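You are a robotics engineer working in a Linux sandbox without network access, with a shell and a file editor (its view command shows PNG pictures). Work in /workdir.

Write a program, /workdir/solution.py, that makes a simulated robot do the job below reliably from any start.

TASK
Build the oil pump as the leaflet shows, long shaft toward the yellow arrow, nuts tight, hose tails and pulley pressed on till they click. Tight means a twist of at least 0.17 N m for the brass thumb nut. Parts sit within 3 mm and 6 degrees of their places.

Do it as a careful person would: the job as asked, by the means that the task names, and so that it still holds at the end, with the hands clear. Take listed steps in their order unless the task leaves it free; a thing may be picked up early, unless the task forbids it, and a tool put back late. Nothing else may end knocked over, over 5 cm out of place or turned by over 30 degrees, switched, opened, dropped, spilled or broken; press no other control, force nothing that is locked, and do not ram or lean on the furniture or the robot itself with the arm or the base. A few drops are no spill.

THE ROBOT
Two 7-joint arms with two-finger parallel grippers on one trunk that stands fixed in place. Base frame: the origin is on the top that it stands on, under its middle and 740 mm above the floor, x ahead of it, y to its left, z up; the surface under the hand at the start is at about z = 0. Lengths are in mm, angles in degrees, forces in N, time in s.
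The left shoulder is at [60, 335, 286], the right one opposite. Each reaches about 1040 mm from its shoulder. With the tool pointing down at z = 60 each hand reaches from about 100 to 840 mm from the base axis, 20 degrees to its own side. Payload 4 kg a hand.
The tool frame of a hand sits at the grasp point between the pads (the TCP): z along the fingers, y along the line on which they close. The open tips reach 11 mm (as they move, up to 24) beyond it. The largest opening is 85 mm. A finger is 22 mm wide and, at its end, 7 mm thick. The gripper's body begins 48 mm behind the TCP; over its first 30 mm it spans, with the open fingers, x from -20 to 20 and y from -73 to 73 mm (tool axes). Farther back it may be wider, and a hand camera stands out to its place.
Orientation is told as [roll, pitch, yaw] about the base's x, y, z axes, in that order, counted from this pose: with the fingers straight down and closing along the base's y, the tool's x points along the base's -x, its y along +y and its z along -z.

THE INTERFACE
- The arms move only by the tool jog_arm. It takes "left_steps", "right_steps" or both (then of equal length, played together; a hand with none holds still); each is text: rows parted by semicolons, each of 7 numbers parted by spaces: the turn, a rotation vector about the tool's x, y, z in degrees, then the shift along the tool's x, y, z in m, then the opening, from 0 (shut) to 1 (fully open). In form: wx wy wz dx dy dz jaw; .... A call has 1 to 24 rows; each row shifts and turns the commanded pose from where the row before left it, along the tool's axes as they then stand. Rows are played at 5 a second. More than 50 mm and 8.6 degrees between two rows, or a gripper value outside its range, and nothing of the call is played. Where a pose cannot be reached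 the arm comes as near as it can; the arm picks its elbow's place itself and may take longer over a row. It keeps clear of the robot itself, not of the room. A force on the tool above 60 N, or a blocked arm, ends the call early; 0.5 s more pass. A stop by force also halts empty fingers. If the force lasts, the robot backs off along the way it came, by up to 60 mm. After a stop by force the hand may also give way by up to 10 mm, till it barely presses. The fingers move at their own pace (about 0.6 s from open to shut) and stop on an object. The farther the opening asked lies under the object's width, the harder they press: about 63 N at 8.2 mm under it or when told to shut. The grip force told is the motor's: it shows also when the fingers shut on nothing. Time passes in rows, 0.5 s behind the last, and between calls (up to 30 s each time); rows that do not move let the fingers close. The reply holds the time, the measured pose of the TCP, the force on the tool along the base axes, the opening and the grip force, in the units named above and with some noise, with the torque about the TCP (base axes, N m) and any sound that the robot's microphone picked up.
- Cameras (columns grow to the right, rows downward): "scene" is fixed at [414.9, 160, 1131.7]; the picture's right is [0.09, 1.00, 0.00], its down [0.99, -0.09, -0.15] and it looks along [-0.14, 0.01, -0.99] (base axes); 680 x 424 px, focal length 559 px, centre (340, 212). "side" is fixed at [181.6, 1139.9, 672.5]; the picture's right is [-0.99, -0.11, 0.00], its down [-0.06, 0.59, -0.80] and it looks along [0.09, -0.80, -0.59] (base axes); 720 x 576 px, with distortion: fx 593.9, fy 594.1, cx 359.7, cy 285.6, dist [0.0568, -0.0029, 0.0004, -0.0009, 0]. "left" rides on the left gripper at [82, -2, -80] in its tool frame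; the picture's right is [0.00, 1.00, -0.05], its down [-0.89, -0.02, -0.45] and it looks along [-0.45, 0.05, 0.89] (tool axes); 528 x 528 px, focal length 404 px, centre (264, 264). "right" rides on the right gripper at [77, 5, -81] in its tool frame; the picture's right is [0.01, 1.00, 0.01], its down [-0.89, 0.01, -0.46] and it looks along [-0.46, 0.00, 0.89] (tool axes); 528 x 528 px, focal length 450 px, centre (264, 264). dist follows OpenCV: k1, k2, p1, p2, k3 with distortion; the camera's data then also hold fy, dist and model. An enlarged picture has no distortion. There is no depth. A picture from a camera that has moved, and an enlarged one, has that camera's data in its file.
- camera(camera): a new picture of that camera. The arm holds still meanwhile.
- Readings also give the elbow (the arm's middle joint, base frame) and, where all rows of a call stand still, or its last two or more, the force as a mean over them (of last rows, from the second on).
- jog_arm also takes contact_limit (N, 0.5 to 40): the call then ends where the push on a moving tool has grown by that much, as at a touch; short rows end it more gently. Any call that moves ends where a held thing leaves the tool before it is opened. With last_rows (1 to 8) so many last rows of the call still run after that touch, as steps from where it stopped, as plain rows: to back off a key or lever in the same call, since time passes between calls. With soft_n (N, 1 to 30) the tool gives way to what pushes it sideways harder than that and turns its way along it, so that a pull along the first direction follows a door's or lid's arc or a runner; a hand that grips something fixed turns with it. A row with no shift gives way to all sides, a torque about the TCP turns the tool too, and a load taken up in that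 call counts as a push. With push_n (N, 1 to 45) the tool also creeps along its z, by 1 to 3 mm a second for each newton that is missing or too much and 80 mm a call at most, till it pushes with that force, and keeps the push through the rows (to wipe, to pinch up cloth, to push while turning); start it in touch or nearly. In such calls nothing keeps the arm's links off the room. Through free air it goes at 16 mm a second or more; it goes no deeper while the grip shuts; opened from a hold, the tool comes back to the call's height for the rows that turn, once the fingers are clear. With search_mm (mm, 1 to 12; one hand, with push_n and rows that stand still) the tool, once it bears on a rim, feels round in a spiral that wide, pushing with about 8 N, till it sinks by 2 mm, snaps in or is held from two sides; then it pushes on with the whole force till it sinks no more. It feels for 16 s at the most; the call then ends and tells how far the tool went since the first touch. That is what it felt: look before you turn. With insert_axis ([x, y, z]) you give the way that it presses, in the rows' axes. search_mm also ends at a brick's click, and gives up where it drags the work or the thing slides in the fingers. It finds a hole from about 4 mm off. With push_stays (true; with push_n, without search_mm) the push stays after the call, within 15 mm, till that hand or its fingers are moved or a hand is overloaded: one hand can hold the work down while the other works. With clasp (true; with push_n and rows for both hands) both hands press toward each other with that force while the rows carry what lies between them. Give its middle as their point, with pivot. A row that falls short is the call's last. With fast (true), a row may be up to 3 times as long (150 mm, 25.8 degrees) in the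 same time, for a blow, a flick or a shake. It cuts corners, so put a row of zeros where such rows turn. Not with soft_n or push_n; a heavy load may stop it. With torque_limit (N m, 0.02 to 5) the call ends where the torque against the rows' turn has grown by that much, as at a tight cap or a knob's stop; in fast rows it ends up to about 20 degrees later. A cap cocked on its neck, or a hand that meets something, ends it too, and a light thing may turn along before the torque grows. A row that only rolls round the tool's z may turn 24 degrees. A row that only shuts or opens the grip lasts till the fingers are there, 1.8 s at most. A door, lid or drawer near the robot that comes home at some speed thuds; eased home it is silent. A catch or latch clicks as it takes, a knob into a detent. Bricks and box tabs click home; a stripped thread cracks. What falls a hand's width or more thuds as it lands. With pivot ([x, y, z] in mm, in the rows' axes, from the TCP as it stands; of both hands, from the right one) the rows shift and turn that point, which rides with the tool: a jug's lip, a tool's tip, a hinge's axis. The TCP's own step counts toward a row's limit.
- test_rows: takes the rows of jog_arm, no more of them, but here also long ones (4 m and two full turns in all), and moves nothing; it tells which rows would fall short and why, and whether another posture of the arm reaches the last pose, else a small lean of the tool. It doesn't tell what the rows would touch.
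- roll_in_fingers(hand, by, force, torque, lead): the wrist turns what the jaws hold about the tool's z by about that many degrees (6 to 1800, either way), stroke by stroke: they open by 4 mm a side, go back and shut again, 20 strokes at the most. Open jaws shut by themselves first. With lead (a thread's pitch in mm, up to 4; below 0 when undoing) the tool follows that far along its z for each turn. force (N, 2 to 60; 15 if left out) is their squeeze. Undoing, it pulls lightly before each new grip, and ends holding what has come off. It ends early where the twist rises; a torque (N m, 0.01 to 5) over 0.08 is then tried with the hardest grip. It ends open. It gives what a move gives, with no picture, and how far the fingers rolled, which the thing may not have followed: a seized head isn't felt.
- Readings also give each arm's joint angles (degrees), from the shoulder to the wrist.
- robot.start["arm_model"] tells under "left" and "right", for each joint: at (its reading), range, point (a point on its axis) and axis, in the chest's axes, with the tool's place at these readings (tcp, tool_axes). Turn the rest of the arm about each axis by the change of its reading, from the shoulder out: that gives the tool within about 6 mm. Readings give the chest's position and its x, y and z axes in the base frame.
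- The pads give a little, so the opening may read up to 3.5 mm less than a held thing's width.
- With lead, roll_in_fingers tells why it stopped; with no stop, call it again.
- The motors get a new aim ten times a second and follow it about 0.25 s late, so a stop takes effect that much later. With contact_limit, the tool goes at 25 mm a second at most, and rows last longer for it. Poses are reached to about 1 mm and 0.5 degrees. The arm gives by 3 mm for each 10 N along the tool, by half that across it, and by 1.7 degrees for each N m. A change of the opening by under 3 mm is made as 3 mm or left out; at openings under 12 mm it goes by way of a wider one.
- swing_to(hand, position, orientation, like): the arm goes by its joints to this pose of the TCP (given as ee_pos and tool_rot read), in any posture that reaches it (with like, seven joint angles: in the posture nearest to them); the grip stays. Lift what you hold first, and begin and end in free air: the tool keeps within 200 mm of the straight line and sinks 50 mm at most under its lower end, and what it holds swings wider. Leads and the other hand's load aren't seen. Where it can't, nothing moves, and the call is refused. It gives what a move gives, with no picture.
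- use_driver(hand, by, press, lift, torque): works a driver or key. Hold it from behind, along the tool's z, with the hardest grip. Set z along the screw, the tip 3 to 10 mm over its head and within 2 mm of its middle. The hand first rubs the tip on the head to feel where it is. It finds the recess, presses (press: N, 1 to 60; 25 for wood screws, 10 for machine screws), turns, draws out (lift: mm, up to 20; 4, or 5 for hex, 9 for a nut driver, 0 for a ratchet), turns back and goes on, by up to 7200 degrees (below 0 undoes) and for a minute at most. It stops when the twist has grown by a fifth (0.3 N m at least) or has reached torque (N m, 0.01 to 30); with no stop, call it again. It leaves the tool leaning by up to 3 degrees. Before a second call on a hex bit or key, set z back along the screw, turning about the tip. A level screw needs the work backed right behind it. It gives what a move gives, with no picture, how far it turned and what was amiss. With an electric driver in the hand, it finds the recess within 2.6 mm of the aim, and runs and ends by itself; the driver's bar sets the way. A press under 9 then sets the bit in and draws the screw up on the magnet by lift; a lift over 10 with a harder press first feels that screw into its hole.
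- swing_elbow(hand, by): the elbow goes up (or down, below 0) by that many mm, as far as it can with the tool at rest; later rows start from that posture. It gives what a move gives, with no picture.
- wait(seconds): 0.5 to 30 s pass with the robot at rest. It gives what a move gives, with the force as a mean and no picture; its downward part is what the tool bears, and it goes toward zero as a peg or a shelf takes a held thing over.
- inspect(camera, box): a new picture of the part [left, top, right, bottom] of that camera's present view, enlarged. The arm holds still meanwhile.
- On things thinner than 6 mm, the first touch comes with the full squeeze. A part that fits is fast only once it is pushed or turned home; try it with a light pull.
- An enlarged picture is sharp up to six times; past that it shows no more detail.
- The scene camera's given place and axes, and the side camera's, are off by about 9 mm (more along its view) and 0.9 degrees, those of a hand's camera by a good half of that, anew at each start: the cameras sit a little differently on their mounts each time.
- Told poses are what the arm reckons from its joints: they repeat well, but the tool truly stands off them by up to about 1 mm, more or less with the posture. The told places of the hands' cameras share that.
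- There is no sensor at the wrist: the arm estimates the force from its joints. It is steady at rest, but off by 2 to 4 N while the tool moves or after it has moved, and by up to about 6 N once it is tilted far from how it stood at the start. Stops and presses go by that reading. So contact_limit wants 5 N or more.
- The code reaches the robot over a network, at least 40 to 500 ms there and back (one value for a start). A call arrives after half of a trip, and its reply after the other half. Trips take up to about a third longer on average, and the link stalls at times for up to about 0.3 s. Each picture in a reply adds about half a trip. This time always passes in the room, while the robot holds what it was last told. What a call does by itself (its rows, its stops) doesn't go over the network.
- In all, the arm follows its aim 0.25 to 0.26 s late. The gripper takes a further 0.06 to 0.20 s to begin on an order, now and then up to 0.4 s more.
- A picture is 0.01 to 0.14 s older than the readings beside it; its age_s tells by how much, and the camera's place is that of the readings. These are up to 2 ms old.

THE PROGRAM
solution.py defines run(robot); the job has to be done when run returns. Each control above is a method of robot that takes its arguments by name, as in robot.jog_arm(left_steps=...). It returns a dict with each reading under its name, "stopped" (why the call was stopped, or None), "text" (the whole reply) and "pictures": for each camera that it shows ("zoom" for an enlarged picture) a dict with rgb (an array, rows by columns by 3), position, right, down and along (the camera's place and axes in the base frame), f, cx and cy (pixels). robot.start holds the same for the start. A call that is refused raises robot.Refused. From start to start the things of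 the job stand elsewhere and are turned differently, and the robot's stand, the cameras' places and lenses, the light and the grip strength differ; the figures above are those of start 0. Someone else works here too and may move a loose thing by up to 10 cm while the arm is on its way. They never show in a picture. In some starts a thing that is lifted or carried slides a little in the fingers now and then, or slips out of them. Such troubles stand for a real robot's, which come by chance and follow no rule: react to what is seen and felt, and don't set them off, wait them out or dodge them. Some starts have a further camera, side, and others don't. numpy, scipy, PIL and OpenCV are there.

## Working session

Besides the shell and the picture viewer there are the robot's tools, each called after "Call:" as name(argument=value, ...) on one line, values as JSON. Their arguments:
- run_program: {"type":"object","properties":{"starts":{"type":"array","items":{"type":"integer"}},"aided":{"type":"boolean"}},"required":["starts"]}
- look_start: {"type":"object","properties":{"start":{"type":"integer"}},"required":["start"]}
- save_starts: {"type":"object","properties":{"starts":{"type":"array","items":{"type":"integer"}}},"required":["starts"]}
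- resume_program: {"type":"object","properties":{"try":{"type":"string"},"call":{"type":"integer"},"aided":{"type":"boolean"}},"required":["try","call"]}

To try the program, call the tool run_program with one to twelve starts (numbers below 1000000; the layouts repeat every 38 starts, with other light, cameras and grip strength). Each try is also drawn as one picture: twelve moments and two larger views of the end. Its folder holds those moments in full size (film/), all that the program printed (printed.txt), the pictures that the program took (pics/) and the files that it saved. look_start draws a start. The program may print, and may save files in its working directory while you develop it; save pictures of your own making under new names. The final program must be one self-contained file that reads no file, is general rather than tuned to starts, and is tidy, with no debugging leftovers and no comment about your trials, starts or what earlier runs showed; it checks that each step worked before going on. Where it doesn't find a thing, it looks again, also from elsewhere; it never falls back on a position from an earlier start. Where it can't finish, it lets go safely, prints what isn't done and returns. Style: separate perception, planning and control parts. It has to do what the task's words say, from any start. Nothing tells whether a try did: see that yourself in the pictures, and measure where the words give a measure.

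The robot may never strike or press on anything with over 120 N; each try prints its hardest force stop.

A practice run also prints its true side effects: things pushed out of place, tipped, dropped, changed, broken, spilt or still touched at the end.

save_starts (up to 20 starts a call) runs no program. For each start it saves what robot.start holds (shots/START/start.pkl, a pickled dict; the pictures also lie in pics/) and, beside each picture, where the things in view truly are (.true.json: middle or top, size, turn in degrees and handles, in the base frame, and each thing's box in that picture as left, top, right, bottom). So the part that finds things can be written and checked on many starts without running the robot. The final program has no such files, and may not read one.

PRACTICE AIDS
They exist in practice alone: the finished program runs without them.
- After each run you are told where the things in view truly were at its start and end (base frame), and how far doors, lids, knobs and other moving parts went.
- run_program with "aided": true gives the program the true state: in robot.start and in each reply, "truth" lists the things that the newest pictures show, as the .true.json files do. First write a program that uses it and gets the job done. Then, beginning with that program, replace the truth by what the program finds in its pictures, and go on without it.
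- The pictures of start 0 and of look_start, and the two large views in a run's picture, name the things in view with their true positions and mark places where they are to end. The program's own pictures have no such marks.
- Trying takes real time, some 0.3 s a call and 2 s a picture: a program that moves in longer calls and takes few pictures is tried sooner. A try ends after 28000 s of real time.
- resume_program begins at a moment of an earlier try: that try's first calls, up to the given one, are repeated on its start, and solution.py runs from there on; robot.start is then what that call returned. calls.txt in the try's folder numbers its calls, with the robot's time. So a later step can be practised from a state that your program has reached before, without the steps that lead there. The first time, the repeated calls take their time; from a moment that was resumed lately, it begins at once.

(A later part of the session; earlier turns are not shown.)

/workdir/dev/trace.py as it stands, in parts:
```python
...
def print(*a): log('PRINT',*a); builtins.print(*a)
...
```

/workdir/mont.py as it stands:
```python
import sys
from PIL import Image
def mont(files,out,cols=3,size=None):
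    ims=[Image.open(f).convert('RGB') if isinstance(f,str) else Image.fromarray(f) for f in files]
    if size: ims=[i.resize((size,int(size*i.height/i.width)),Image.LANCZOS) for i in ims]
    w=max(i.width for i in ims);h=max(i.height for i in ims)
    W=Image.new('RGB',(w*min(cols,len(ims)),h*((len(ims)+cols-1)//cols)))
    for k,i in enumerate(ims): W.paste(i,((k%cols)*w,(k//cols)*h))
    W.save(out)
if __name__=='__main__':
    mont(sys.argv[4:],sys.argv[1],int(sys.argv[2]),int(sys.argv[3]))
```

View /workdir/v/a.png

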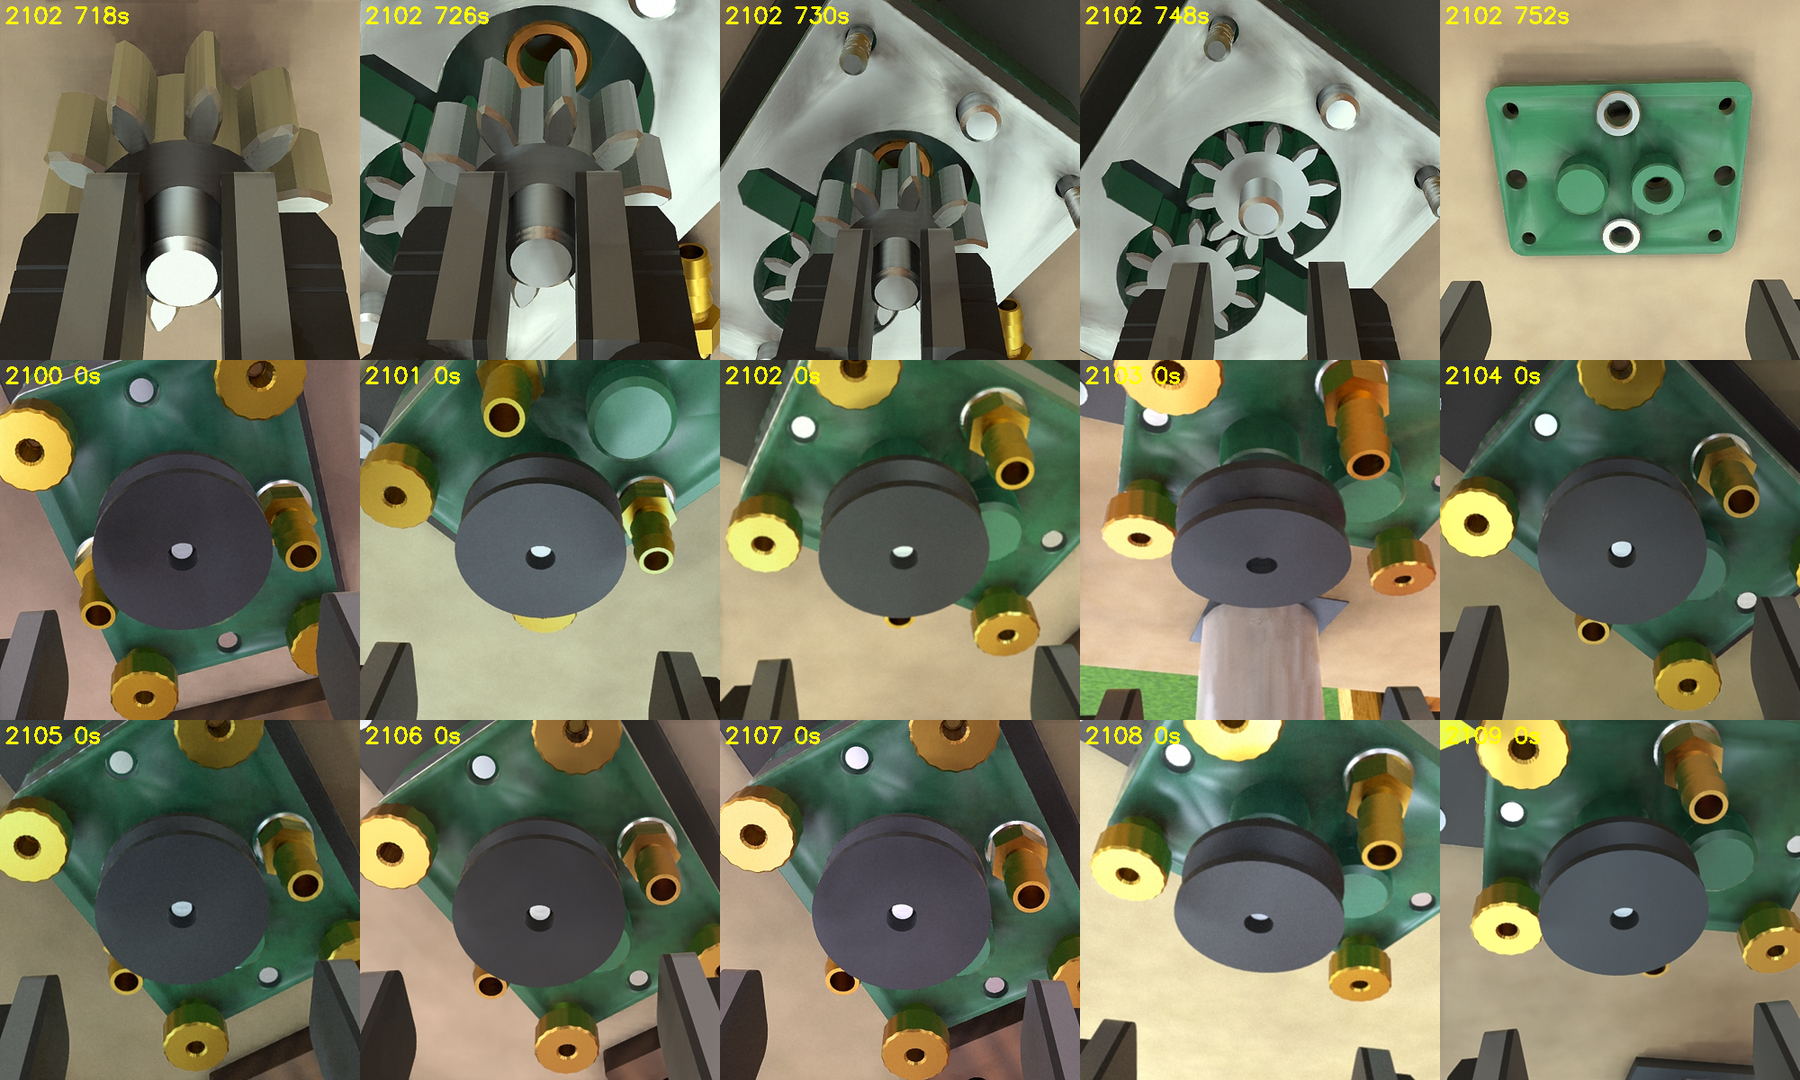

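```bash
cd /workdir; diff final_a.py final_b.py; grep -n "#" solution.py | grep -v "=====" | cut -c1-170 | head -90
```

```text
299a300
> LEAFLET_WIDTH, LEAFLET_DEPTH, LEAFLET_HEIGHT = 420.0, 192.0, 265.0        # on its stand
544a546,552
> @functools.cache
> def hand_body():
>     """Points on the hand behind its pads, in the tool frame."""
>     points = gripper_shape(50, True).surface
>     return points[points[:, 2] < -20]
> 
> 
847a856,869
>     def leaflet(self):
>         """The height of the leaflet, found by its foot.  It leans back, so that lines of sight pass under it."""
>         def beyond_foot(offsets, yaw):
>             return (abs(offsets @ turn(Z * yaw)[:2, :2]) - (LEAFLET_DEPTH / 2, LEAFLET_WIDTH / 2)).max(-1)
> 
>         window, yaws = np.moveaxis(np.mgrid[-28:29, -28:29], 0, -1) * self.CELL, range(0, 180, 3)
>         patterns = [np.where(beyond < 0, -1.0, beyond < 40) for beyond in (beyond_foot(window, yaw) for yaw in yaws)]
>         bareness = np.where(self.bare, 1.0, -0.3 * self.bench).astype(np.float32)
>         matches = np.array([cv2.filter2D(bareness, -1, pattern) for pattern in patterns])
>         best, *cell = np.unravel_index(matches.argmax(), matches.shape)
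>         middle, back = self.grid.xy[tuple(cell)], level(yaws[best])[:2]
>         depth = (self.grid.xy - middle) @ back * np.sign(middle @ back) / LEAFLET_DEPTH + 0.5
>         return LEAFLET_HEIGHT * depth * (beyond_foot(self.grid.xy - middle, yaws[best]) < 25) * ~self.bare
> 
851c873,874
<             solid = self.height[..., None] > np.arange(0, self.TOP, self.CELL) + self.CELL / 2
---
>             height = np.maximum(self.height, self.leaflet())
>             solid = height[..., None] > np.arange(0, self.TOP, self.CELL) + self.CELL / 2
1707a1731,1734
>     def squeeze(self, tool):
>         """By how many mm the hand's body lacks room beside what is tall; this depends on how it is turned."""
>         return max(0.0, 25 - self.relief.room(apply(tool, hand_body()) - Z * self.bench).min())
> 
1737,1739c1764,1766
<             lacks = np.array([(scene.crowding(kinematics, joints), 170 - kinematics.trespass(tool),
<                                25 - scene.room(apply(tool, load)).min(), 8 * kinematics.overbend(joints))
<                               for tool, joints in zip(path, postures)])
---
>             lacks = np.array([(scene.crowding(kinematics, joints), 1.5 * scene.squeeze(tool),
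>                                25 - scene.room(apply(tool, load)).min(), 170 - kinematics.trespass(tool),
>                                8 * kinematics.overbend(joints)) for tool, joints in zip(path, postures)])
1764,1765c1791,1795
<     """A route for an idle arm to a place that is clear of the room, of the pump and of the spheres `busy`."""
<     kinematics = arm.kinematics
---
>     """A route for an idle arm to a place that is clear of the room, of the pump and of the spheres `busy`.
> 
>     Where there is no such place low down, the arm rears up, with its hand tilted outward.
>     """
>     kinematics, stances = arm.kinematics, ((230, 370, 0), (300, 370, 0), (380, 370, 0), (430, 540, 20), (380, 700, 40))
1767,1769c1797,1799
<     def option(azimuth, radius, spin):
<         place = kinematics.shoulder * (1, 1, 0) + level(azimuth) * radius + Z * 370
<         tool = pose(place, turn(Z * (azimuth + 180 + spin)) @ TOOL_DOWN)
---
>     def option(azimuth, spin, radius, height, tilt):
>         place = kinematics.shoulder * (1, 1, 0) + level(azimuth) * radius + Z * height
>         tool = pose(place, turn(level(azimuth - 90) * tilt) @ turn(Z * (azimuth + 180 + spin)) @ TOOL_DOWN)
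1775c1805
<                 + abs(joints - arm.joints).max() / 15, tool)
---
>                 + abs(joints - arm.joints).max() / 15 + 1.5 * tilt, tool)
1777c1807
<     options = [min((option(azimuth, radius, spin) for radius in (230, 300, 380) for spin in (-80, 0, 80)), key=rating)
---
>     options = [min((option(azimuth, spin, *stance) for spin in (-80, 0, 80) for stance in stances), key=rating)
1938c1968
<     return crowding / 3 + crowding ** 2 / 15
---
>     return crowding / 3 + crowding ** 2 / 15 + scene.squeeze(tool) ** 2 / 12
19:# Geometry
121:# Models: convex solids and the edges that a camera sees on them
141:        self.edges = np.zeros((0, 6))     # point and tangent
142:        self.cones = np.zeros((0, 5))     # axis x and y, height, radius, slope: round faces, for their outlines
143:        self.planes = np.zeros((0, 4))    # outward normal and offset, solid by solid
144:        self.firsts = []                  # each solid's first plane
145:        self.skin = np.zeros((0, 3))      # the solids' corners
146:        self.rims = []                    # each solid's first corner
249:    lead: float = 0.0         # how much better it suits the pictures than a thing of another kind
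290:# The pump's frame: origin in the middle of the base's top face, x toward the yellow arrow.
291:# A loose part's frame: origin in the middle of its underside, z up as it sits in the pump.
300:LEAFLET_WIDTH, LEAFLET_DEPTH, LEAFLET_HEIGHT = 420.0, 192.0, 265.0        # on its stand
444:    across: tuple = None      # the closing direction; None on a round part
446:    shoulder: float = 0.0     # radius of what sticks out under the floor
453:    period: float             # turn about its axis after which it is the same; 0 if round
454:    reversible: bool          # the same upside down
456:    places: tuple             # where it goes in the pump
457:    home: float               # height of its underside when it is seated
458:    mouth: float              # and when it first meets what guides it
459:    crowns: tuple             # points on its top to press on, in its own frame
460:    fit: str                  # "loose", "tight", "snap" or "thread"
477:# In the leaflet's order.
509:# The tilts at which things come to rest.
586:# Perception
673:            self._smooth = dict(list(self._smooth.items())[-1:])      # keeps two at a time
799:    alike &= np.where(area > 4e4, abs(light) < 0.7, (light > -0.35) & (light < 0.1))      # paper is lighter and bluer
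807:    TOP = 500.0           # this high means a wall, or unknown
808:    TALLEST = 300.0       # of things that stand on the bench
1024:PADS = pose(17 * Z)           # their middle, in the tool's frame
1277:    size: float               # of the patch of material that gives one away
1278:    least_share: float        # of the material in that patch
1279:    lookalikes: tuple         # other things of that colour
1301:        self.backdrop = expanses(unknown, 70 * self.density)      # the leaflet, the floor, a wall
1437:# Planning
1440:COLUMN, UPPER_ARM = 9, 17      # an arm's spheres up to these cover its column, and its upper arm and elbow
1551:ROW_JOINT_DEGREES = 11.0  # a joint that has to turn faster lags, and the elbow strays
1552:HOVER = 90.0              # how far behind a grasp the hand stops to look
1553:LOOK_OUT = 250.0          # the least height above the bench at which it travels while it searches
1647:        self.upset = set()    # kinds of which one may have fallen over
1648:        self.doubts = []      # places where a part was expected and not got
1649:        self.fitted = {}      # (kind, place): pose in the pump's nominal frame
1746:    spheres: tuple            # what the arm sweeps on the way
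1747:    crowding: float           # the most that it meets there
1984:    tool: np.ndarray = None   # the tool's pose when it grips
1987:    direct: bool = False      # whether it leads to the part's seat
2008:        self.most_skew = 4 if self.part.fit == "thread" else 80      # of the fingers against the part's axis
2135:# Control
2153:    body: Body                # in the tool's frame, as the camera sees it
2154:    bias: np.ndarray          # from there to where it truly is
2169:        self.clicked = False      # whether the part in work was heard to click
2171:        self.aim = self.pose      # the commanded pose, from which the tool hangs as on a spring
2176:        self.pump_pose = None     # where this arm reckons the pump to be
2177:        self.shunned = []         # tool poses that did not work
2479:        joined = ndimage.binary_propagation(top, mask=bare)      # a translucent can looks like a piece of bench
2513:# The job
2516:ATTEMPTS = 14             # for each part
2518:NUT_TORQUES = ((6, 9), (0.42, 0.2))       # turns, and the twist then asked: weak pads may slip before the higher one
2526:        self.last_seen = {}   # kind: where one went missing
```

```bash
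cd /workdir && python3 - <<'E'
import glob,numpy as np,cv2
from PIL import Image
from mont import mont
out=[]
for f in sorted(glob.glob('runs/0[234]*_start*/film/11_*.png')):
    im=np.array(Image.open(f).convert('RGB'))
    hsv=cv2.cvtColor(im,cv2.COLOR_RGB2HSV)
    g=cv2.cvtColor(im,cv2.COLOR_RGB2GRAY)
    out.append((f,im,g))
sift=cv2.SIFT_create()
ref=[o for o in out if 'start2109' in o[0]][0]
s=ref[1].shape[1]/480
src=np.float32([(1768-1440,327-300),(1890-1440,388-300),(1838-1440,453-300),(1733-1440,396-300)])*s
dst=np.float32([(0,0),(420,0),(420,300),(0,300)])
R=cv2.warpPerspective(ref[1],cv2.getPerspectiveTransform(src,dst),(420,300),flags=cv2.INTER_CUBIC)
k0,d0=sift.detectAndCompute(cv2.cvtColor(R,cv2.COLOR_RGB2GRAY),None)
res=[]
for f,im,g in out:
    k,d=sift.detectAndCompute(cv2.resize(g,None,fx=2,fy=2,interpolation=cv2.INTER_CUBIC),None)
    m=[a for a,b in cv2.BFMatcher().knnMatch(d0,d,k=2) if a.distance<0.8*b.distance]
    if len(m)<12: continue
    H,inl=cv2.findHomography(np.float32([k[a.trainIdx].pt for a in m])/2,np.float32([k0[a.queryIdx].pt for a in m]),cv2.RANSAC,3)
    if H is None: continue
    w=cv2.warpPerspective(im,H,(420,300),flags=cv2.INTER_CUBIC)
    if (w.sum(-1)==0).mean()<0.03 and inl.sum()>25:
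        cv2.putText(w,f.split('/')[1][9:],(250,25),0,0.7,(255,0,0),2); res.append(w)
print(len(out),len(res))
mont(res[-20:],'v/a.png',5,380)
E
```

```text
96 40
```

View /workdir/v/a.png

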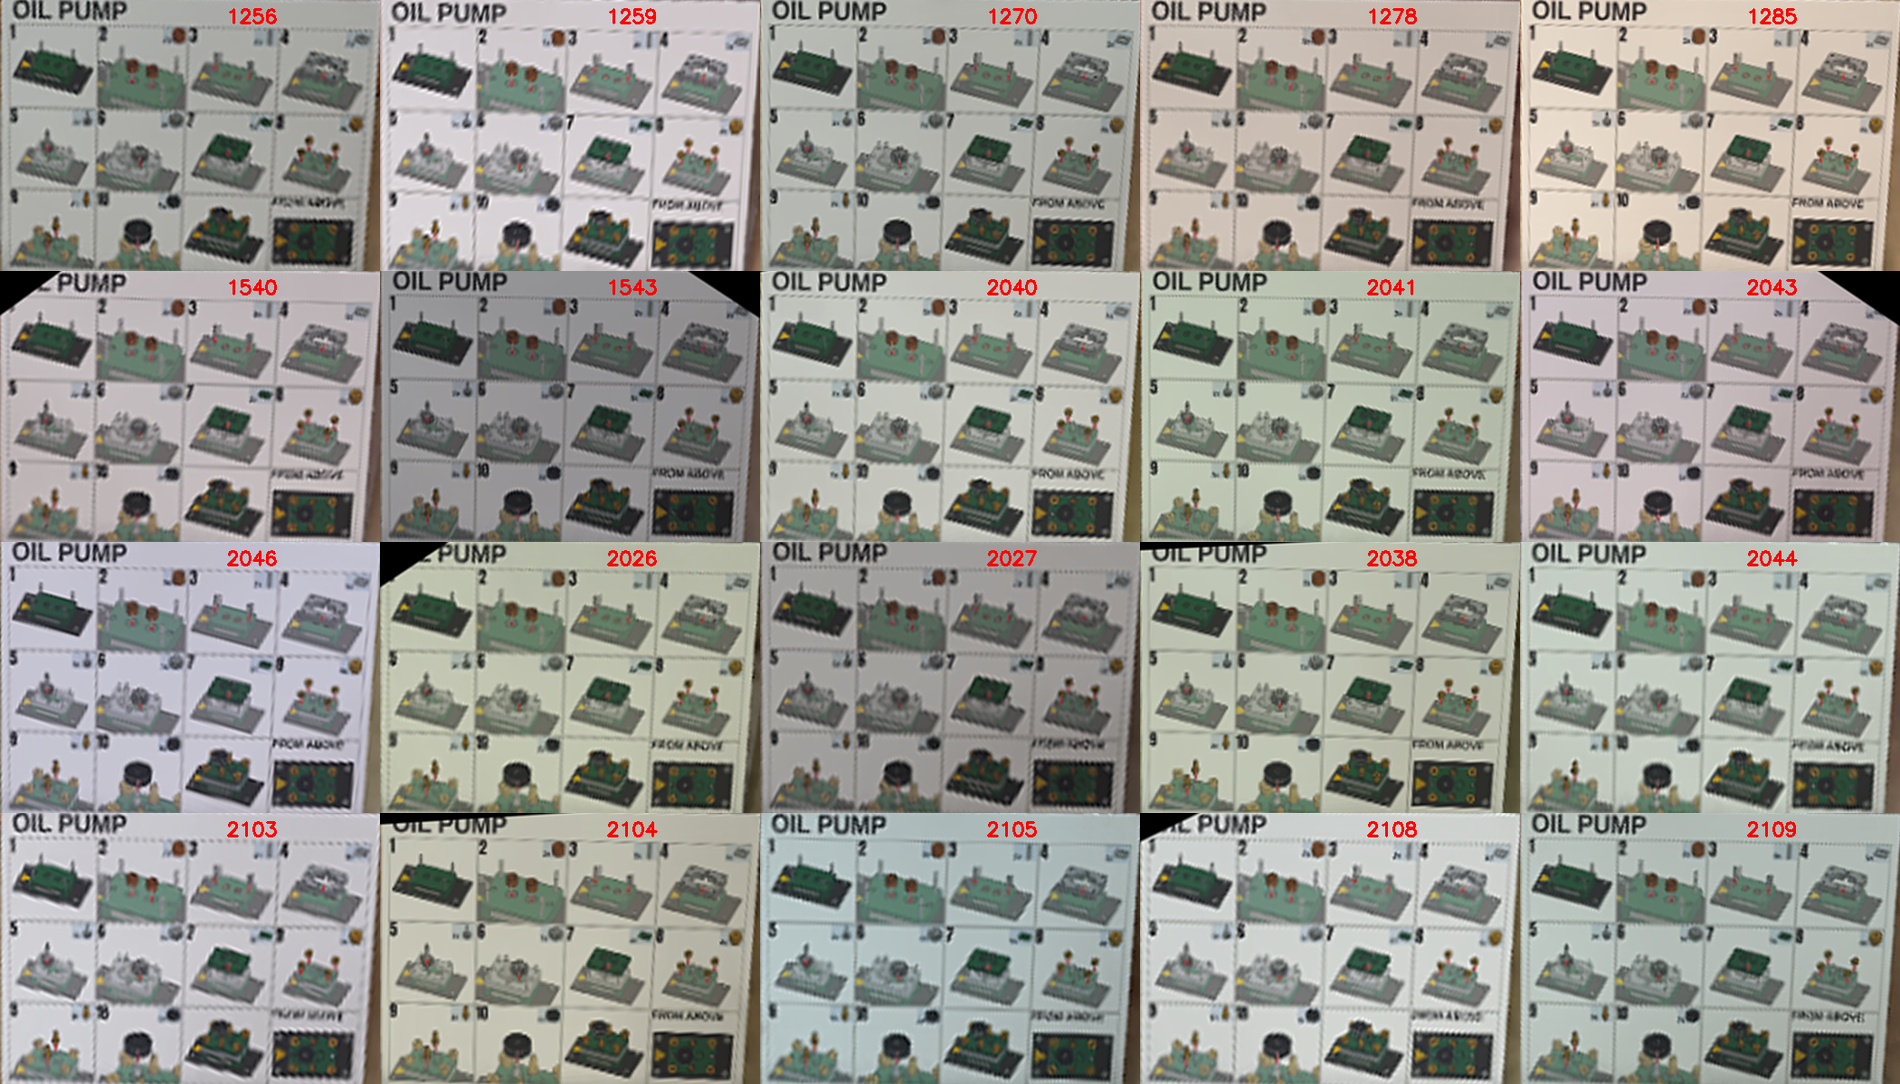

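Call:
run_program(starts=[2110,2111,2112,2113,2114,2115,2116,2117,2118,2119])

```text
start 2110: the program ran to its end; ended at 2114 s after 809 calls; force stops 0; side effects: none; picture: runs/041_start2110/film.png
truly, at the start (base frame, mm): gear case middle [418.0, 205.0, 8.0], turned 47.0 degrees; pump cover middle [234.0, 329.0, 11.0], turned -85.0 degrees; long shaft gear middle [454.0, -407.0, 40.0], turned 106.0 degrees; short shaft gear middle [83.0, -64.0, 21.0], turned 111.0 degrees; bronze bush middle [402.0, -215.0, 5.0], turned 27.0 degrees; dowel pin middle [237.0, -291.0, 24.0], turned 89.0 degrees; bronze bush middle [56.0, -238.0, 5.0], turned -131.0 degrees; dowel pin middle [231.0, -334.0, 24.0], turned -54.0 degrees; hose tail middle [165.0, 16.0, 6.0], turned 39.0 degrees; hose tail middle [374.0, -156.0, 6.0], turned -178.0 degrees; brass thumb nut middle [115.0, 152.0, 8.0], turned 68.0 degrees; brass thumb nut middle [249.0, 138.0, 8.0], turned -76.0 degrees; brass thumb nut middle [410.0, -278.0, 8.0], turned -127.0 degrees; brass thumb nut middle [266.0, 490.0, 8.0], turned 132.0 degrees; belt pulley middle [413.0, 364.0, 6.0], turned 103.0 degrees; jerrycan cap middle [616.0, -662.0, 188.0], turned -52.0 degrees
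truly, at the end (base frame, mm): gear case middle [308.0, -6.0, 41.0], turned -97.0 degrees; pump cover middle [308.0, -6.0, 64.0], turned -97.0 degrees; long shaft gear middle [310.0, 12.0, 61.0], turned -97.0 degrees; short shaft gear middle [306.0, -23.0, 41.0], turned 139.0 degrees; bronze bush middle [310.0, 12.0, 24.0], turned -99.0 degrees; dowel pin middle [314.0, 44.0, 39.0], turned 82.0 degrees; bronze bush middle [306.0, -24.0, 24.0], turned -54.0 degrees; dowel pin middle [302.0, -57.0, 38.0], turned -61.0 degrees; hose tail middle [339.0, -10.0, 74.0], turned -51.0 degrees; hose tail middle [277.0, -2.0, 74.0], turned 23.0 degrees; brass thumb nut middle [269.0, -51.0, 71.0], turned 168.0 degrees; brass thumb nut middle [280.0, 46.0, 71.0], turned -112.0 degrees; brass thumb nut middle [346.0, 39.0, 71.0], turned -146.0 degrees; brass thumb nut middle [336.0, -59.0, 71.0], turned -69.0 degrees; belt pulley middle [310.0, 12.0, 99.0], turned 66.0 degrees; small jerrycan middle [647.0, -639.0, 108.0], turned -52.0 degrees
Trying again: the long shaft gear slipped out of the fingers.
Trying again: the brass thumb nut slipped out of the fingers.
The oil pump is built.

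start 2111: the program ran to its end; ended at 1643 s after 752 calls; force stops 0; side effects: none; picture: runs/041_start2111/film.png
truly, at the start (base frame, mm): gear case middle [430.0, 237.0, 7.0], turned -45.0 degrees; pump cover middle [192.0, 197.0, 10.0], turned -4.0 degrees; long shaft gear middle [405.0, -58.0, 40.0], turned 172.0 degrees; short shaft gear middle [341.0, -322.0, 20.0], turned -68.0 degrees; bronze bush middle [402.0, 394.0, 3.0], turned 87.0 degrees; dowel pin middle [206.0, -222.0, 24.0], turned -129.0 degrees; bronze bush middle [433.0, -168.0, 3.0], turned -177.0 degrees; dowel pin middle [213.0, -266.0, 24.0], turned 33.0 degrees; hose tail middle [248.0, 72.0, 7.0], turned 117.0 degrees; hose tail middle [379.0, -143.0, 5.0], turned -101.0 degrees; brass thumb nut middle [452.0, 403.0, 7.0], turned 21.0 degrees; brass thumb nut middle [432.0, 484.0, 7.0], turned 119.0 degrees; brass thumb nut middle [53.0, -119.0, 7.0], turned 102.0 degrees; brass thumb nut middle [152.0, 303.0, 7.0], turned 44.0 degrees; belt pulley middle [424.0, 60.0, 5.0], turned 177.0 degrees; jerrycan cap middle [599.0, -519.0, 187.0], turned -98.0 degrees
truly, at the end (base frame, mm): gear case middle [320.0, 104.0, 41.0], turned -97.0 degrees; pump cover middle [320.0, 104.0, 64.0], turned -97.0 degrees; long shaft gear middle [323.0, 122.0, 61.0], turned -90.0 degrees; short shaft gear middle [318.0, 86.0, 41.0], turned 22.0 degrees; bronze bush middle [318.0, 86.0, 23.0], turned 66.0 degrees; dowel pin middle [327.0, 155.0, 38.0], turned -136.0 degrees; bronze bush middle [322.0, 122.0, 23.0], turned -52.0 degrees; dowel pin middle [314.0, 52.0, 38.0], turned 10.0 degrees; hose tail middle [352.0, 100.0, 74.0], turned 53.0 degrees; hose tail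 middle [289.0, 108.0, 74.0], turned -52.0 degrees; brass thumb nut middle [348.0, 50.0, 71.0], turned 91.0 degrees; brass thumb nut middle [292.0, 157.0, 71.0], turned -57.0 degrees; brass thumb nut middle [280.0, 58.0, 71.0], turned 27.0 degrees; brass thumb nut middle [360.0, 149.0, 71.0], turned -99.0 degrees; belt pulley middle [323.0, 122.0, 100.0], turned 43.0 degrees; jerrycan cap middle [599.0, -519.0, 187.0], turned -98.0 degrees
Trying again: the bronze bush was not gripped.
Trying again: the pump cover slipped out of the fingers.
Trying again: the brass thumb nut slipped out of the fingers.
Trying again: the brass thumb nut slipped out of the fingers.
Trying again: no hose tail was within reach.
The oil pump is built.

start 2112: the program ran to its end; ended at 1752 s after 713 calls; force stops 0; side effects: none; picture: runs/041_start2112/film.png
truly, at the start (base frame, mm): gear case middle [384.0, 162.0, 10.0], turned -153.0 degrees; pump cover middle [508.0, 275.0, 12.0], turned 101.0 degrees; long shaft gear middle [429.0, -228.0, 42.0], turned 122.0 degrees; short shaft gear middle [211.0, -121.0, 22.0], turned 14.0 degrees; bronze bush middle [300.0, 249.0, 7.0], turned 153.0 degrees; dowel pin middle [161.0, -349.0, 26.0], turned 147.0 degrees; bronze bush middle [448.0, -98.0, 7.0], turned 175.0 degrees; dowel pin middle [157.0, -392.0, 26.0], turned -142.0 degrees; hose tail middle [302.0, -348.0, 8.0], turned -161.0 degrees; hose tail middle [286.0, -272.0, 8.0], turned 70.0 degrees; brass thumb nut middle [474.0, -14.0, 10.0], turned -9.0 degrees; brass thumb nut middle [145.0, 2.0, 10.0], turned -89.0 degrees; brass thumb nut middle [209.0, 316.0, 10.0], turned -126.0 degrees; brass thumb nut middle [402.0, 26.0, 10.0], turned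 -50.0 degrees; belt pulley middle [439.0, -424.0, 8.0], turned 20.0 degrees; oil pump leaflet middle [629.0, -29.0, 131.0], turned -85.0 degrees
truly, at the end (base frame, mm): gear case middle [301.0, -53.0, 43.0], turned 91.0 degrees; pump cover middle [300.0, -53.0, 65.0], turned -89.0 degrees; long shaft gear middle [300.0, -36.0, 62.0], turned -162.0 degrees; short shaft gear middle [300.0, -71.0, 42.0], turned 3.0 degrees; bronze bush middle [301.0, -70.0, 26.0], turned 169.0 degrees; dowel pin middle [301.0, -103.0, 40.0], turned -117.0 degrees; bronze bush middle [300.0, -36.0, 26.0], turned 129.0 degrees; dowel pin middle [299.0, -3.0, 40.0], turned -109.0 degrees; hose tail middle [331.0, -53.0, 75.0], turned -58.0 degrees; hose tail middle [269.0, -54.0, 75.0], turned -161.0 degrees; brass thumb nut middle [269.0, -102.0, 72.0], turned 60.0 degrees; brass thumb nut middle [334.0, -100.0, 72.0], turned 14.0 degrees; brass thumb nut middle [332.0, -4.0, 72.0], turned 38.0 degrees; brass thumb nut middle [267.0, -5.0, 72.0], turned 147.0 degrees; belt pulley middle [300.0, -36.0, 100.0], turned 52.0 degrees; small jerrycan middle [694.0, -564.0, 110.0], turned -119.0 degrees
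Trying again: the pump cover had been mistaken.
Trying again: the brass thumb nut slipped out of the fingers.
The oil pump is built.

start 2113: the program ran to its end; ended at 1646 s after 690 calls; force stops 0; side effects: none; picture: runs/041_start2113/film.png
truly, at the start (base frame, mm): gear case middle [346.0, 257.0, 8.0], turned 137.0 degrees; pump cover middle [286.0, 424.0, 11.0], turned 92.0 degrees; long shaft gear middle [213.0, -95.0, 40.0], turned 90.0 degrees; short shaft gear middle [450.0, -353.0, 21.0], turned 86.0 degrees; bronze bush middle [305.0, -230.0, 5.0], turned 4.0 degrees; dowel pin middle [333.0, -449.0, 24.0], turned 15.0 degrees; bronze bush middle [431.0, -255.0, 5.0], turned -138.0 degrees; dowel pin middle [351.0, -489.0, 24.0], turned 43.0 degrees; hose tail middle [434.0, -213.0, 6.0], turned -171.0 degrees; hose tail middle [232.0, -207.0, 6.0], turned 1.0 degrees; brass thumb nut middle [286.0, 125.0, 9.0], turned -29.0 degrees; brass thumb nut middle [144.0, 231.0, 9.0], turned 149.0 degrees; brass thumb nut middle [235.0, 259.0, 9.0], turned -133.0 degrees; brass thumb nut middle [392.0, 36.0, 9.0], turned -180.0 degrees; belt pulley middle [543.0, -310.0, 6.0], turned -149.0 degrees; jerrycan cap middle [714.0, -650.0, 189.0], turned -60.0 degrees
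truly, at the end (base frame, mm): gear case middle [316.0, -90.0, 41.0], turned -87.0 degrees; pump cover middle [317.0, -90.0, 63.0], turned -87.0 degrees; long shaft gear middle [316.0, -73.0, 60.0], turned 62.0 degrees; short shaft gear middle [317.0, -107.0, 41.0], turned 177.0 degrees; bronze bush middle [316.0, -73.0, 24.0], turned 18.0 degrees; dowel pin middle [319.0, -140.0, 38.0], turned 78.0 degrees; bronze bush middle [317.0, -107.0, 24.0], turned -92.0 degrees; dowel pin middle [314.0, -40.0, 38.0], turned 120.0 degrees; hose tail middle [286.0, -92.0, 73.0], turned 32.0 degrees; hose tail middle [347.0, -89.0, 73.0], turned -58.0 degrees; brass thumb nut middle [351.0, -136.0, 70.0], turned 11.0 degrees; brass thumb nut middle [286.0, -139.0, 70.0], turned -174.0 degrees; brass thumb nut middle [347.0, -41.0, 70.0], turned -130.0 degrees; brass thumb nut middle [282.0, -44.0, 70.0], turned -78.0 degrees; belt pulley middle [316.0, -73.0, 98.0], turned -41.0 degrees; parts block middle [336.0, -401.0, 7.0], turned -66.0 degrees
The oil pump is built.

start 2114: the program ran to its end; ended at 1571 s after 743 calls; force stops 0; side effects: none; picture: runs/041_start2114/film.png
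truly, at the start (base frame, mm): gear case middle [189.0, 351.0, 2.0], turned 3.0 degrees; pump cover middle [328.0, 322.0, 5.0], turned 78.0 degrees; long shaft gear middle [151.0, 162.0, 8.0], turned 125.0 degrees; short shaft gear middle [89.0, 13.0, 15.0], turned -77.0 degrees; bronze bush middle [249.0, -68.0, -1.0], turned -82.0 degrees; dowel pin middle [214.0, -256.0, 18.0], turned -89.0 degrees; bronze bush middle [373.0, -73.0, -1.0], turned -88.0 degrees; dowel pin middle [214.0, -299.0, 18.0], turned -89.0 degrees; hose tail middle [392.0, -31.0, 0.0], turned 163.0 degrees; hose tail middle [406.0, -319.0, 0.0], turned 42.0 degrees; brass thumb nut middle [446.0, 327.0, 3.0], turned -151.0 degrees; brass thumb nut middle [581.0, 355.0, 3.0], turned 73.0 degrees; brass thumb nut middle [106.0, 136.0, 3.0], turned 11.0 degrees; brass thumb nut middle [242.0, 434.0, 3.0], turned -111.0 degrees; belt pulley middle [409.0, 34.0, 0.0], turned -21.0 degrees; oil pump leaflet middle [598.0, 49.0, 125.0], turned -85.0 degrees
truly, at the end (base frame, mm): gear case middle [283.0, 82.0, 35.0], turned -95.0 degrees; pump cover middle [283.0, 83.0, 57.0], turned -95.0 degrees; long shaft gear middle [285.0, 100.0, 54.0], turned 57.0 degrees; short shaft gear middle [282.0, 65.0, 35.0], turned -121.0 degrees; bronze bush middle [282.0, 65.0, 18.0], turned -67.0 degrees; dowel pin middle [287.0, 132.0, 32.0], turned -64.0 degrees; bronze bush middle [285.0, 100.0, 18.0], turned -79.0 degrees; dowel pin middle [279.0, 33.0, 32.0], turned -124.0 degrees; hose tail middle [314.0, 80.0, 67.0], turned 56.0 degrees; hose tail middle [253.0, 85.0, 67.0], turned 23.0 degrees; brass thumb nut middle [311.0, 32.0, 64.0], turned 158.0 degrees; brass thumb nut middle [255.0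, 133.0, 64.0], turned 69.0 degrees; brass thumb nut middle [320.0, 127.0, 64.0], turned -52.0 degrees; brass thumb nut middle [247.0, 38.0, 64.0], turned -78.0 degrees; belt pulley middle [285.0, 100.0, 92.0], turned -71.0 degrees; jerrycan cap middle [546.0, -535.0, 183.0], turned -75.0 degrees
The oil pump is built.

start 2115: the program ran to its end; ended at 1586 s after 664 calls; force stops 0; side effects: none; picture: runs/041_start2115/film.png
truly, at the start (base frame, mm): gear case middle [66.0, 149.0, 7.0], turned -20.0 degrees; pump cover middle [347.0, 273.0, 10.0], turned -100.0 degrees; long shaft gear middle [406.0, -59.0, 39.0], turned -157.0 degrees; short shaft gear middle [346.0, 67.0, 19.0], turned 156.0 degrees; bronze bush middle [159.0, 134.0, 4.0], turned 124.0 degrees; dowel pin middle [238.0, -253.0, 23.0], turned -46.0 degrees; bronze bush middle [262.0, 510.0, 4.0], turned -113.0 degrees; dowel pin middle [236.0, -297.0, 23.0], turned -114.0 degrees; hose tail middle [79.0, -55.0, 5.0], turned -86.0 degrees; hose tail middle [331.0, -10.0, 13.0], turned 159.0 degrees; brass thumb nut middle [244.0, 338.0, 7.0], turned 31.0 degrees; brass thumb nut middle [382.0, 177.0, 7.0], turned 23.0 degrees; brass thumb nut middle [235.0, 405.0, 7.0], turned -122.0 degrees; brass thumb nut middle [407.0, -265.0, 7.0], turned -125.0 degrees; belt pulley middle [187.0, -397.0, 5.0], turned -108.0 degrees; oil pump leaflet middle [602.0, -22.0, 126.0], turned -69.0 degrees
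truly, at the end (base frame, mm): gear case middle [279.0, 60.0, 40.0], turned 93.0 degrees; pump cover middle [279.0, 60.0, 62.0], turned -87.0 degrees; long shaft gear middle [278.0, 77.0, 59.0], turned 176.0 degrees; short shaft gear middle [280.0, 43.0, 40.0], turned 28.0 degrees; bronze bush middle [278.0, 77.0, 23.0], turned -171.0 degrees; dowel pin middle [276.0, 110.0, 37.0], turned -27.0 degrees; bronze bush middle [280.0, 43.0, 23.0], turned 43.0 degrees; dowel pin middle [282.0, 10.0, 37.0], turned -170.0 degrees; hose tail middle [248.0, 58.0, 72.0], turned -57.0 degrees; hose tail middle [310.0, 62.0, 72.0], turned 64.0 degrees; brass thumb nut middle [309.0, 110.0, 69.0], turned -157.0 degrees; brass thumb nut middle [314.0, 14.0, 69.0], turned 154.0 degrees; brass thumb nut middle [249.0, 10.0, 69.0], turned 15.0 degrees; brass thumb nut middle [244.0, 106.0, 69.0], turned -161.0 degrees; belt pulley middle [278.0, 77.0, 97.0], turned -117.0 degrees; jerrycan cap middle [674.0, -444.0, 187.0], turned -117.0 degrees
Trying again: the gear case slipped out of the fingers.
The oil pump is built.

start 2116: the program ran to its end; ended at 1772 s after 784 calls; force stops 0; side effects: none; picture: runs/041_start2116/film.png
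truly, at the start (base frame, mm): gear case middle [315.0, 505.0, 0.0], turned -80.0 degrees; pump cover middle [524.0, 336.0, 3.0], turned -116.0 degrees; long shaft gear middle [415.0, 105.0, 32.0], turned -6.0 degrees; short shaft gear middle [464.0, -276.0, 13.0], turned -50.0 degrees; bronze bush middle [390.0, -199.0, -3.0], turned -20.0 degrees; dowel pin middle [272.0, -244.0, 16.0], turned 86.0 degrees; bronze bush middle [190.0, -67.0, -3.0], turned 168.0 degrees; dowel pin middle [276.0, -287.0, 16.0], turned -162.0 degrees; hose tail middle [274.0, -405.0, -1.0], turned 88.0 degrees; hose tail middle [391.0, -124.0, -1.0], turned 68.0 degrees; brass thumb nut middle [298.0, 223.0, 1.0], turned -180.0 degrees; brass thumb nut middle [250.0, 210.0, 1.0], turned -173.0 degrees; brass thumb nut middle [157.0, 402.0, 1.0], turned 162.0 degrees; brass thumb nut middle [236.0, 374.0, 1.0], turned 36.0 degrees; belt pulley middle [136.0, -187.0, -2.0], turned -157.0 degrees; oil pump leaflet middle [593.0, 42.0, 123.0], turned -80.0 degrees
truly, at the end (base frame, mm): gear case middle [292.0, 26.0, 33.0], turned 93.0 degrees; pump cover middle [293.0, 26.0, 55.0], turned -87.0 degrees; long shaft gear middle [292.0, 43.0, 52.0], turned 75.0 degrees; short shaft gear middle [294.0, 9.0, 33.0], turned 131.0 degrees; bronze bush middle [292.0, 43.0, 16.0], turned -118.0 degrees; dowel pin middle [290.0, 76.0, 30.0], turned 104.0 degrees; bronze bush middle [294.0, 9.0, 16.0], turned 123.0 degrees; dowel pin middle [295.0, -24.0, 30.0], turned 19.0 degrees; hose tail middle [262.0, 25.0, 65.0], turned -161.0 degrees; hose tail middle [323.0, 28.0, 65.0], turned -56.0 degrees; brass thumb nut middle [257.0, 72.0, 62.0], turned -19.0 degrees; brass thumb nut middle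 [328.0, -20.0, 62.0], turned -75.0 degrees; brass thumb nut middle [263.0, -24.0, 62.0], turned -55.0 degrees; brass thumb nut middle [322.0, 76.0, 62.0], turned 58.0 degrees; belt pulley middle [292.0, 43.0, 90.0], turned 132.0 degrees; jerrycan cap middle [597.0, -581.0, 181.0], turned -37.0 degrees
Trying again: the dowel pin slipped out of the fingers.
Trying again: the dowel pin did not go home.
Trying again: the brass thumb nut slipped out of the fingers.
The oil pump is built.

start 2117: the program ran to its end; ended at 1499 s after 695 calls; force stops 0; side effects: none; picture: runs/041_start2117/film.png
truly, at the start (base frame, mm): gear case middle [439.0, 231.0, 1.0], turned -14.0 degrees; pump cover middle [264.0, 165.0, 4.0], turned 7.0 degrees; long shaft gear middle [473.0, -402.0, 33.0], turned 91.0 degrees; short shaft gear middle [328.0, -473.0, 13.0], turned -147.0 degrees; bronze bush middle [400.0, 139.0, -2.0], turned 149.0 degrees; dowel pin middle [235.0, -307.0, 17.0], turned 32.0 degrees; bronze bush middle [459.0, -314.0, -2.0], turned -46.0 degrees; dowel pin middle [227.0, -350.0, 17.0], turned -36.0 degrees; hose tail middle [377.0, -99.0, -1.0], turned 54.0 degrees; hose tail middle [65.0, -236.0, -1.0], turned -167.0 degrees; brass thumb nut middle [146.0, 52.0, 1.0], turned 106.0 degrees; brass thumb nut middle [318.0, 319.0, 1.0], turned 125.0 degrees; brass thumb nut middle [393.0, 55.0, 1.0], turned 79.0 degrees; brass thumb nut middle [429.0, 410.0, 1.0], turned 135.0 degrees; belt pulley middle [408.0, -30.0, -1.0], turned 157.0 degrees; jerrycan cap middle [565.0, -640.0, 181.0], turned -80.0 degrees
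truly, at the end (base frame, mm): gear case middle [301.0, -34.0, 34.0], turned -97.0 degrees; pump cover middle [301.0, -34.0, 57.0], turned -97.0 degrees; long shaft gear middle [303.0, -16.0, 54.0], turned -105.0 degrees; short shaft gear middle [299.0, -51.0, 34.0], turned -106.0 degrees; bronze bush middle [299.0, -51.0, 17.0], turned 114.0 degrees; dowel pin middle [295.0, -84.0, 31.0], turned -5.0 degrees; bronze bush middle [303.0, -16.0, 17.0], turned 100.0 degrees; dowel pin middle [307.0, 17.0, 31.0], turned -88.0 degrees; hose tail middle [270.0, -30.0, 67.0], turned -172.0 degrees; hose tail middle [332.0, -38.0, 67.0], turned 38.0 degrees; brass thumb nut middle [340.0, 11.0, 64.0], turned 45.0 degrees; brass thumb nut middle [262.0, -78.0, 64.0], turned 121.0 degrees; brass thumb nut middle [274.0, 19.0, 64.0], turned 36.0 degrees; brass thumb nut middle [328.0, -86.0, 64.0], turned 53.0 degrees; belt pulley middle [303.0, -16.0, 92.0], turned -150.0 degrees; jerrycan cap middle [565.0, -640.0, 181.0], turned -80.0 degrees
Trying again: the bronze bush was not gripped.
Trying again: the long shaft gear slipped out of the fingers.
Trying again: the long shaft gear was not where it had been.
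Trying again: the hose tail slipped out of the fingers.
The oil pump is built.

start 2118: the program ran to its end; ended at 1732 s after 733 calls; force stops 0; side effects: none; picture: runs/041_start2118/film.png
truly, at the start (base frame, mm): gear case middle [362.0, 126.0, 5.0], turned 146.0 degrees; pump cover middle [389.0, 299.0, 7.0], turned -87.0 degrees; long shaft gear middle [168.0, -179.0, 36.0], turned 133.0 degrees; short shaft gear middle [177.0, -70.0, 17.0], turned -19.0 degrees; bronze bush middle [386.0, -347.0, 1.0], turned -93.0 degrees; dowel pin middle [238.0, -397.0, 21.0], turned 71.0 degrees; bronze bush middle [247.0, 33.0, 1.0], turned 25.0 degrees; dowel pin middle [235.0, -441.0, 21.0], turned -90.0 degrees; hose tail middle [386.0, -71.0, 3.0], turned 32.0 degrees; hose tail middle [408.0, -202.0, 3.0], turned 42.0 degrees; brass thumb nut middle [180.0, 93.0, 5.0], turned 23.0 degrees; brass thumb nut middle [261.0, 229.0, 5.0], turned -107.0 degrees; brass thumb nut middle [188.0, -21.0, 5.0], turned -160.0 degrees; brass thumb nut middle [379.0, -438.0, 5.0], turned 22.0 degrees; belt pulley middle [164.0, -525.0, 2.0], turned 38.0 degrees; oil pump leaflet middle [583.0, -112.0, 137.0], turned -87.0 degrees
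truly, at the end (base frame, mm): gear case middle [288.0, -87.0, 37.0], turned 92.0 degrees; pump cover middle [289.0, -88.0, 60.0], turned -88.0 degrees; long shaft gear middle [288.0, -70.0, 57.0], turned 109.0 degrees; short shaft gear middle [289.0, -105.0, 37.0], turned -51.0 degrees; bronze bush middle [289.0, -105.0, 21.0], turned -14.0 degrees; dowel pin middle [290.0, -138.0, 34.0], turned 119.0 degrees; bronze bush middle [288.0, -70.0, 21.0], turned 2.0 degrees; dowel pin middle [286.0, -37.0, 35.0], turned -41.0 degrees; hose tail middle [258.0, -89.0, 70.0], turned -61.0 degrees; hose tail middle [320.0, -86.0, 70.0], turned 167.0 degrees; brass thumb nut middle [253.0, -41.0, 67.0], turned -137.0 degrees; brass thumb nut middle [319.0, -38.0, 67.0], turned -18.0 degrees; brass thumb nut middle [257.0, -137.0, 67.0], turned -158.0 degrees; brass thumb nut middle [323.0, -135.0, 67.0], turned 99.0 degrees; belt pulley middle [288.0, -70.0, 95.0], turned 145.0 degrees; jerrycan cap middle [630.0, -654.0, 185.0], turned -50.0 degrees
Trying again: the brass thumb nut slipped out of the fingers.
Trying again: the brass thumb nut did not go home.
Trying again: the hose tail was not gripped.
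Trying again: the hose tail slipped out of the fingers.
The oil pump is built.

start 2119: the program ran to its end; ended at 1458 s after 687 calls; force stops 0; side effects: none; picture: runs/041_start2119/film.png
truly, at the start (base frame, mm): gear case middle [331.0, 181.0, 8.0], turned -30.0 degrees; pump cover middle [518.0, 326.0, 11.0], turned -116.0 degrees; long shaft gear middle [148.0, -33.0, 41.0], turned -23.0 degrees; short shaft gear middle [201.0, -121.0, 21.0], turned 112.0 degrees; bronze bush middle [404.0, -60.0, 5.0], turned 21.0 degrees; dowel pin middle [275.0, -331.0, 25.0], turned -110.0 degrees; bronze bush middle [154.0, -322.0, 5.0], turned -43.0 degrees; dowel pin middle [281.0, -375.0, 25.0], turned 37.0 degrees; hose tail middle [184.0, -200.0, 6.0], turned -112.0 degrees; hose tail middle [415.0, -183.0, 6.0], turned 56.0 degrees; brass thumb nut middle [286.0, 307.0, 9.0], turned 99.0 degrees; brass thumb nut middle [105.0, 60.0, 9.0], turned -87.0 degrees; brass thumb nut middle [213.0, 304.0, 9.0], turned 138.0 degrees; brass thumb nut middle [374.0, 387.0, 9.0], turned -49.0 degrees; belt pulley middle [412.0, -398.0, 6.0], turned -86.0 degrees; oil pump leaflet middle [602.0, -136.0, 134.0], turned -83.0 degrees
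truly, at the end (base frame, mm): gear case middle [307.0, -38.0, 42.0], turned 89.0 degrees; pump cover middle [307.0, -38.0, 64.0], turned -91.0 degrees; long shaft gear middle [307.0, -20.0, 61.0], turned -54.0 degrees; short shaft gear middle [306.0, -56.0, 41.0], turned 70.0 degrees; bronze bush middle [307.0, -21.0, 25.0], turned -152.0 degrees; dowel pin middle [308.0, 13.0, 39.0], turned -98.0 degrees; bronze bush middle [306.0, -56.0, 25.0], turned 163.0 degrees; dowel pin middle [305.0, -89.0, 39.0], turned 81.0 degrees; hose tail middle [338.0, -39.0, 75.0], turned -61.0 degrees; hose tail middle [275.0, -38.0, 75.0], turned -166.0 degrees; brass thumb nut middle [339.0, -88.0, 72.0], turned -87.0 degrees; brass thumb nut middle [272.0, -86.0, 72.0], turned 70.0 degrees; brass thumb nut middle [341.0, 10.0, 72.0], turned -95.0 degrees; brass thumb nut middle [274.0, 12.0, 72.0], turned 17.0 degrees; belt pulley middle [307.0, -20.0, 100.0], turned 3.0 degrees; jerrycan cap middle [566.0, -650.0, 188.0], turned -87.0 degrees
Trying again: the hose tail slipped out of the fingers.
The oil pump is built.
```

```bash
cd /workdir; cat > ends.py <<'E'
import sys,glob,numpy as np,cv2
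from PIL import Image
from mont import mont
ims=[]
for d in sorted(glob.glob(f'runs/{sys.argv[1]}_start*')):
    for p in ('00','11'):
        im=np.array(Image.open(glob.glob(f'{d}/film/{p}_*')[0]).convert('RGB'))
        cv2.putText(im,d[-4:],(5,30),0,1,(255,255,0),2); ims.append(im)
mont(ims,'v/a.png',4,460)
E
python3 ends.py 041
```

```text
(no output)
```

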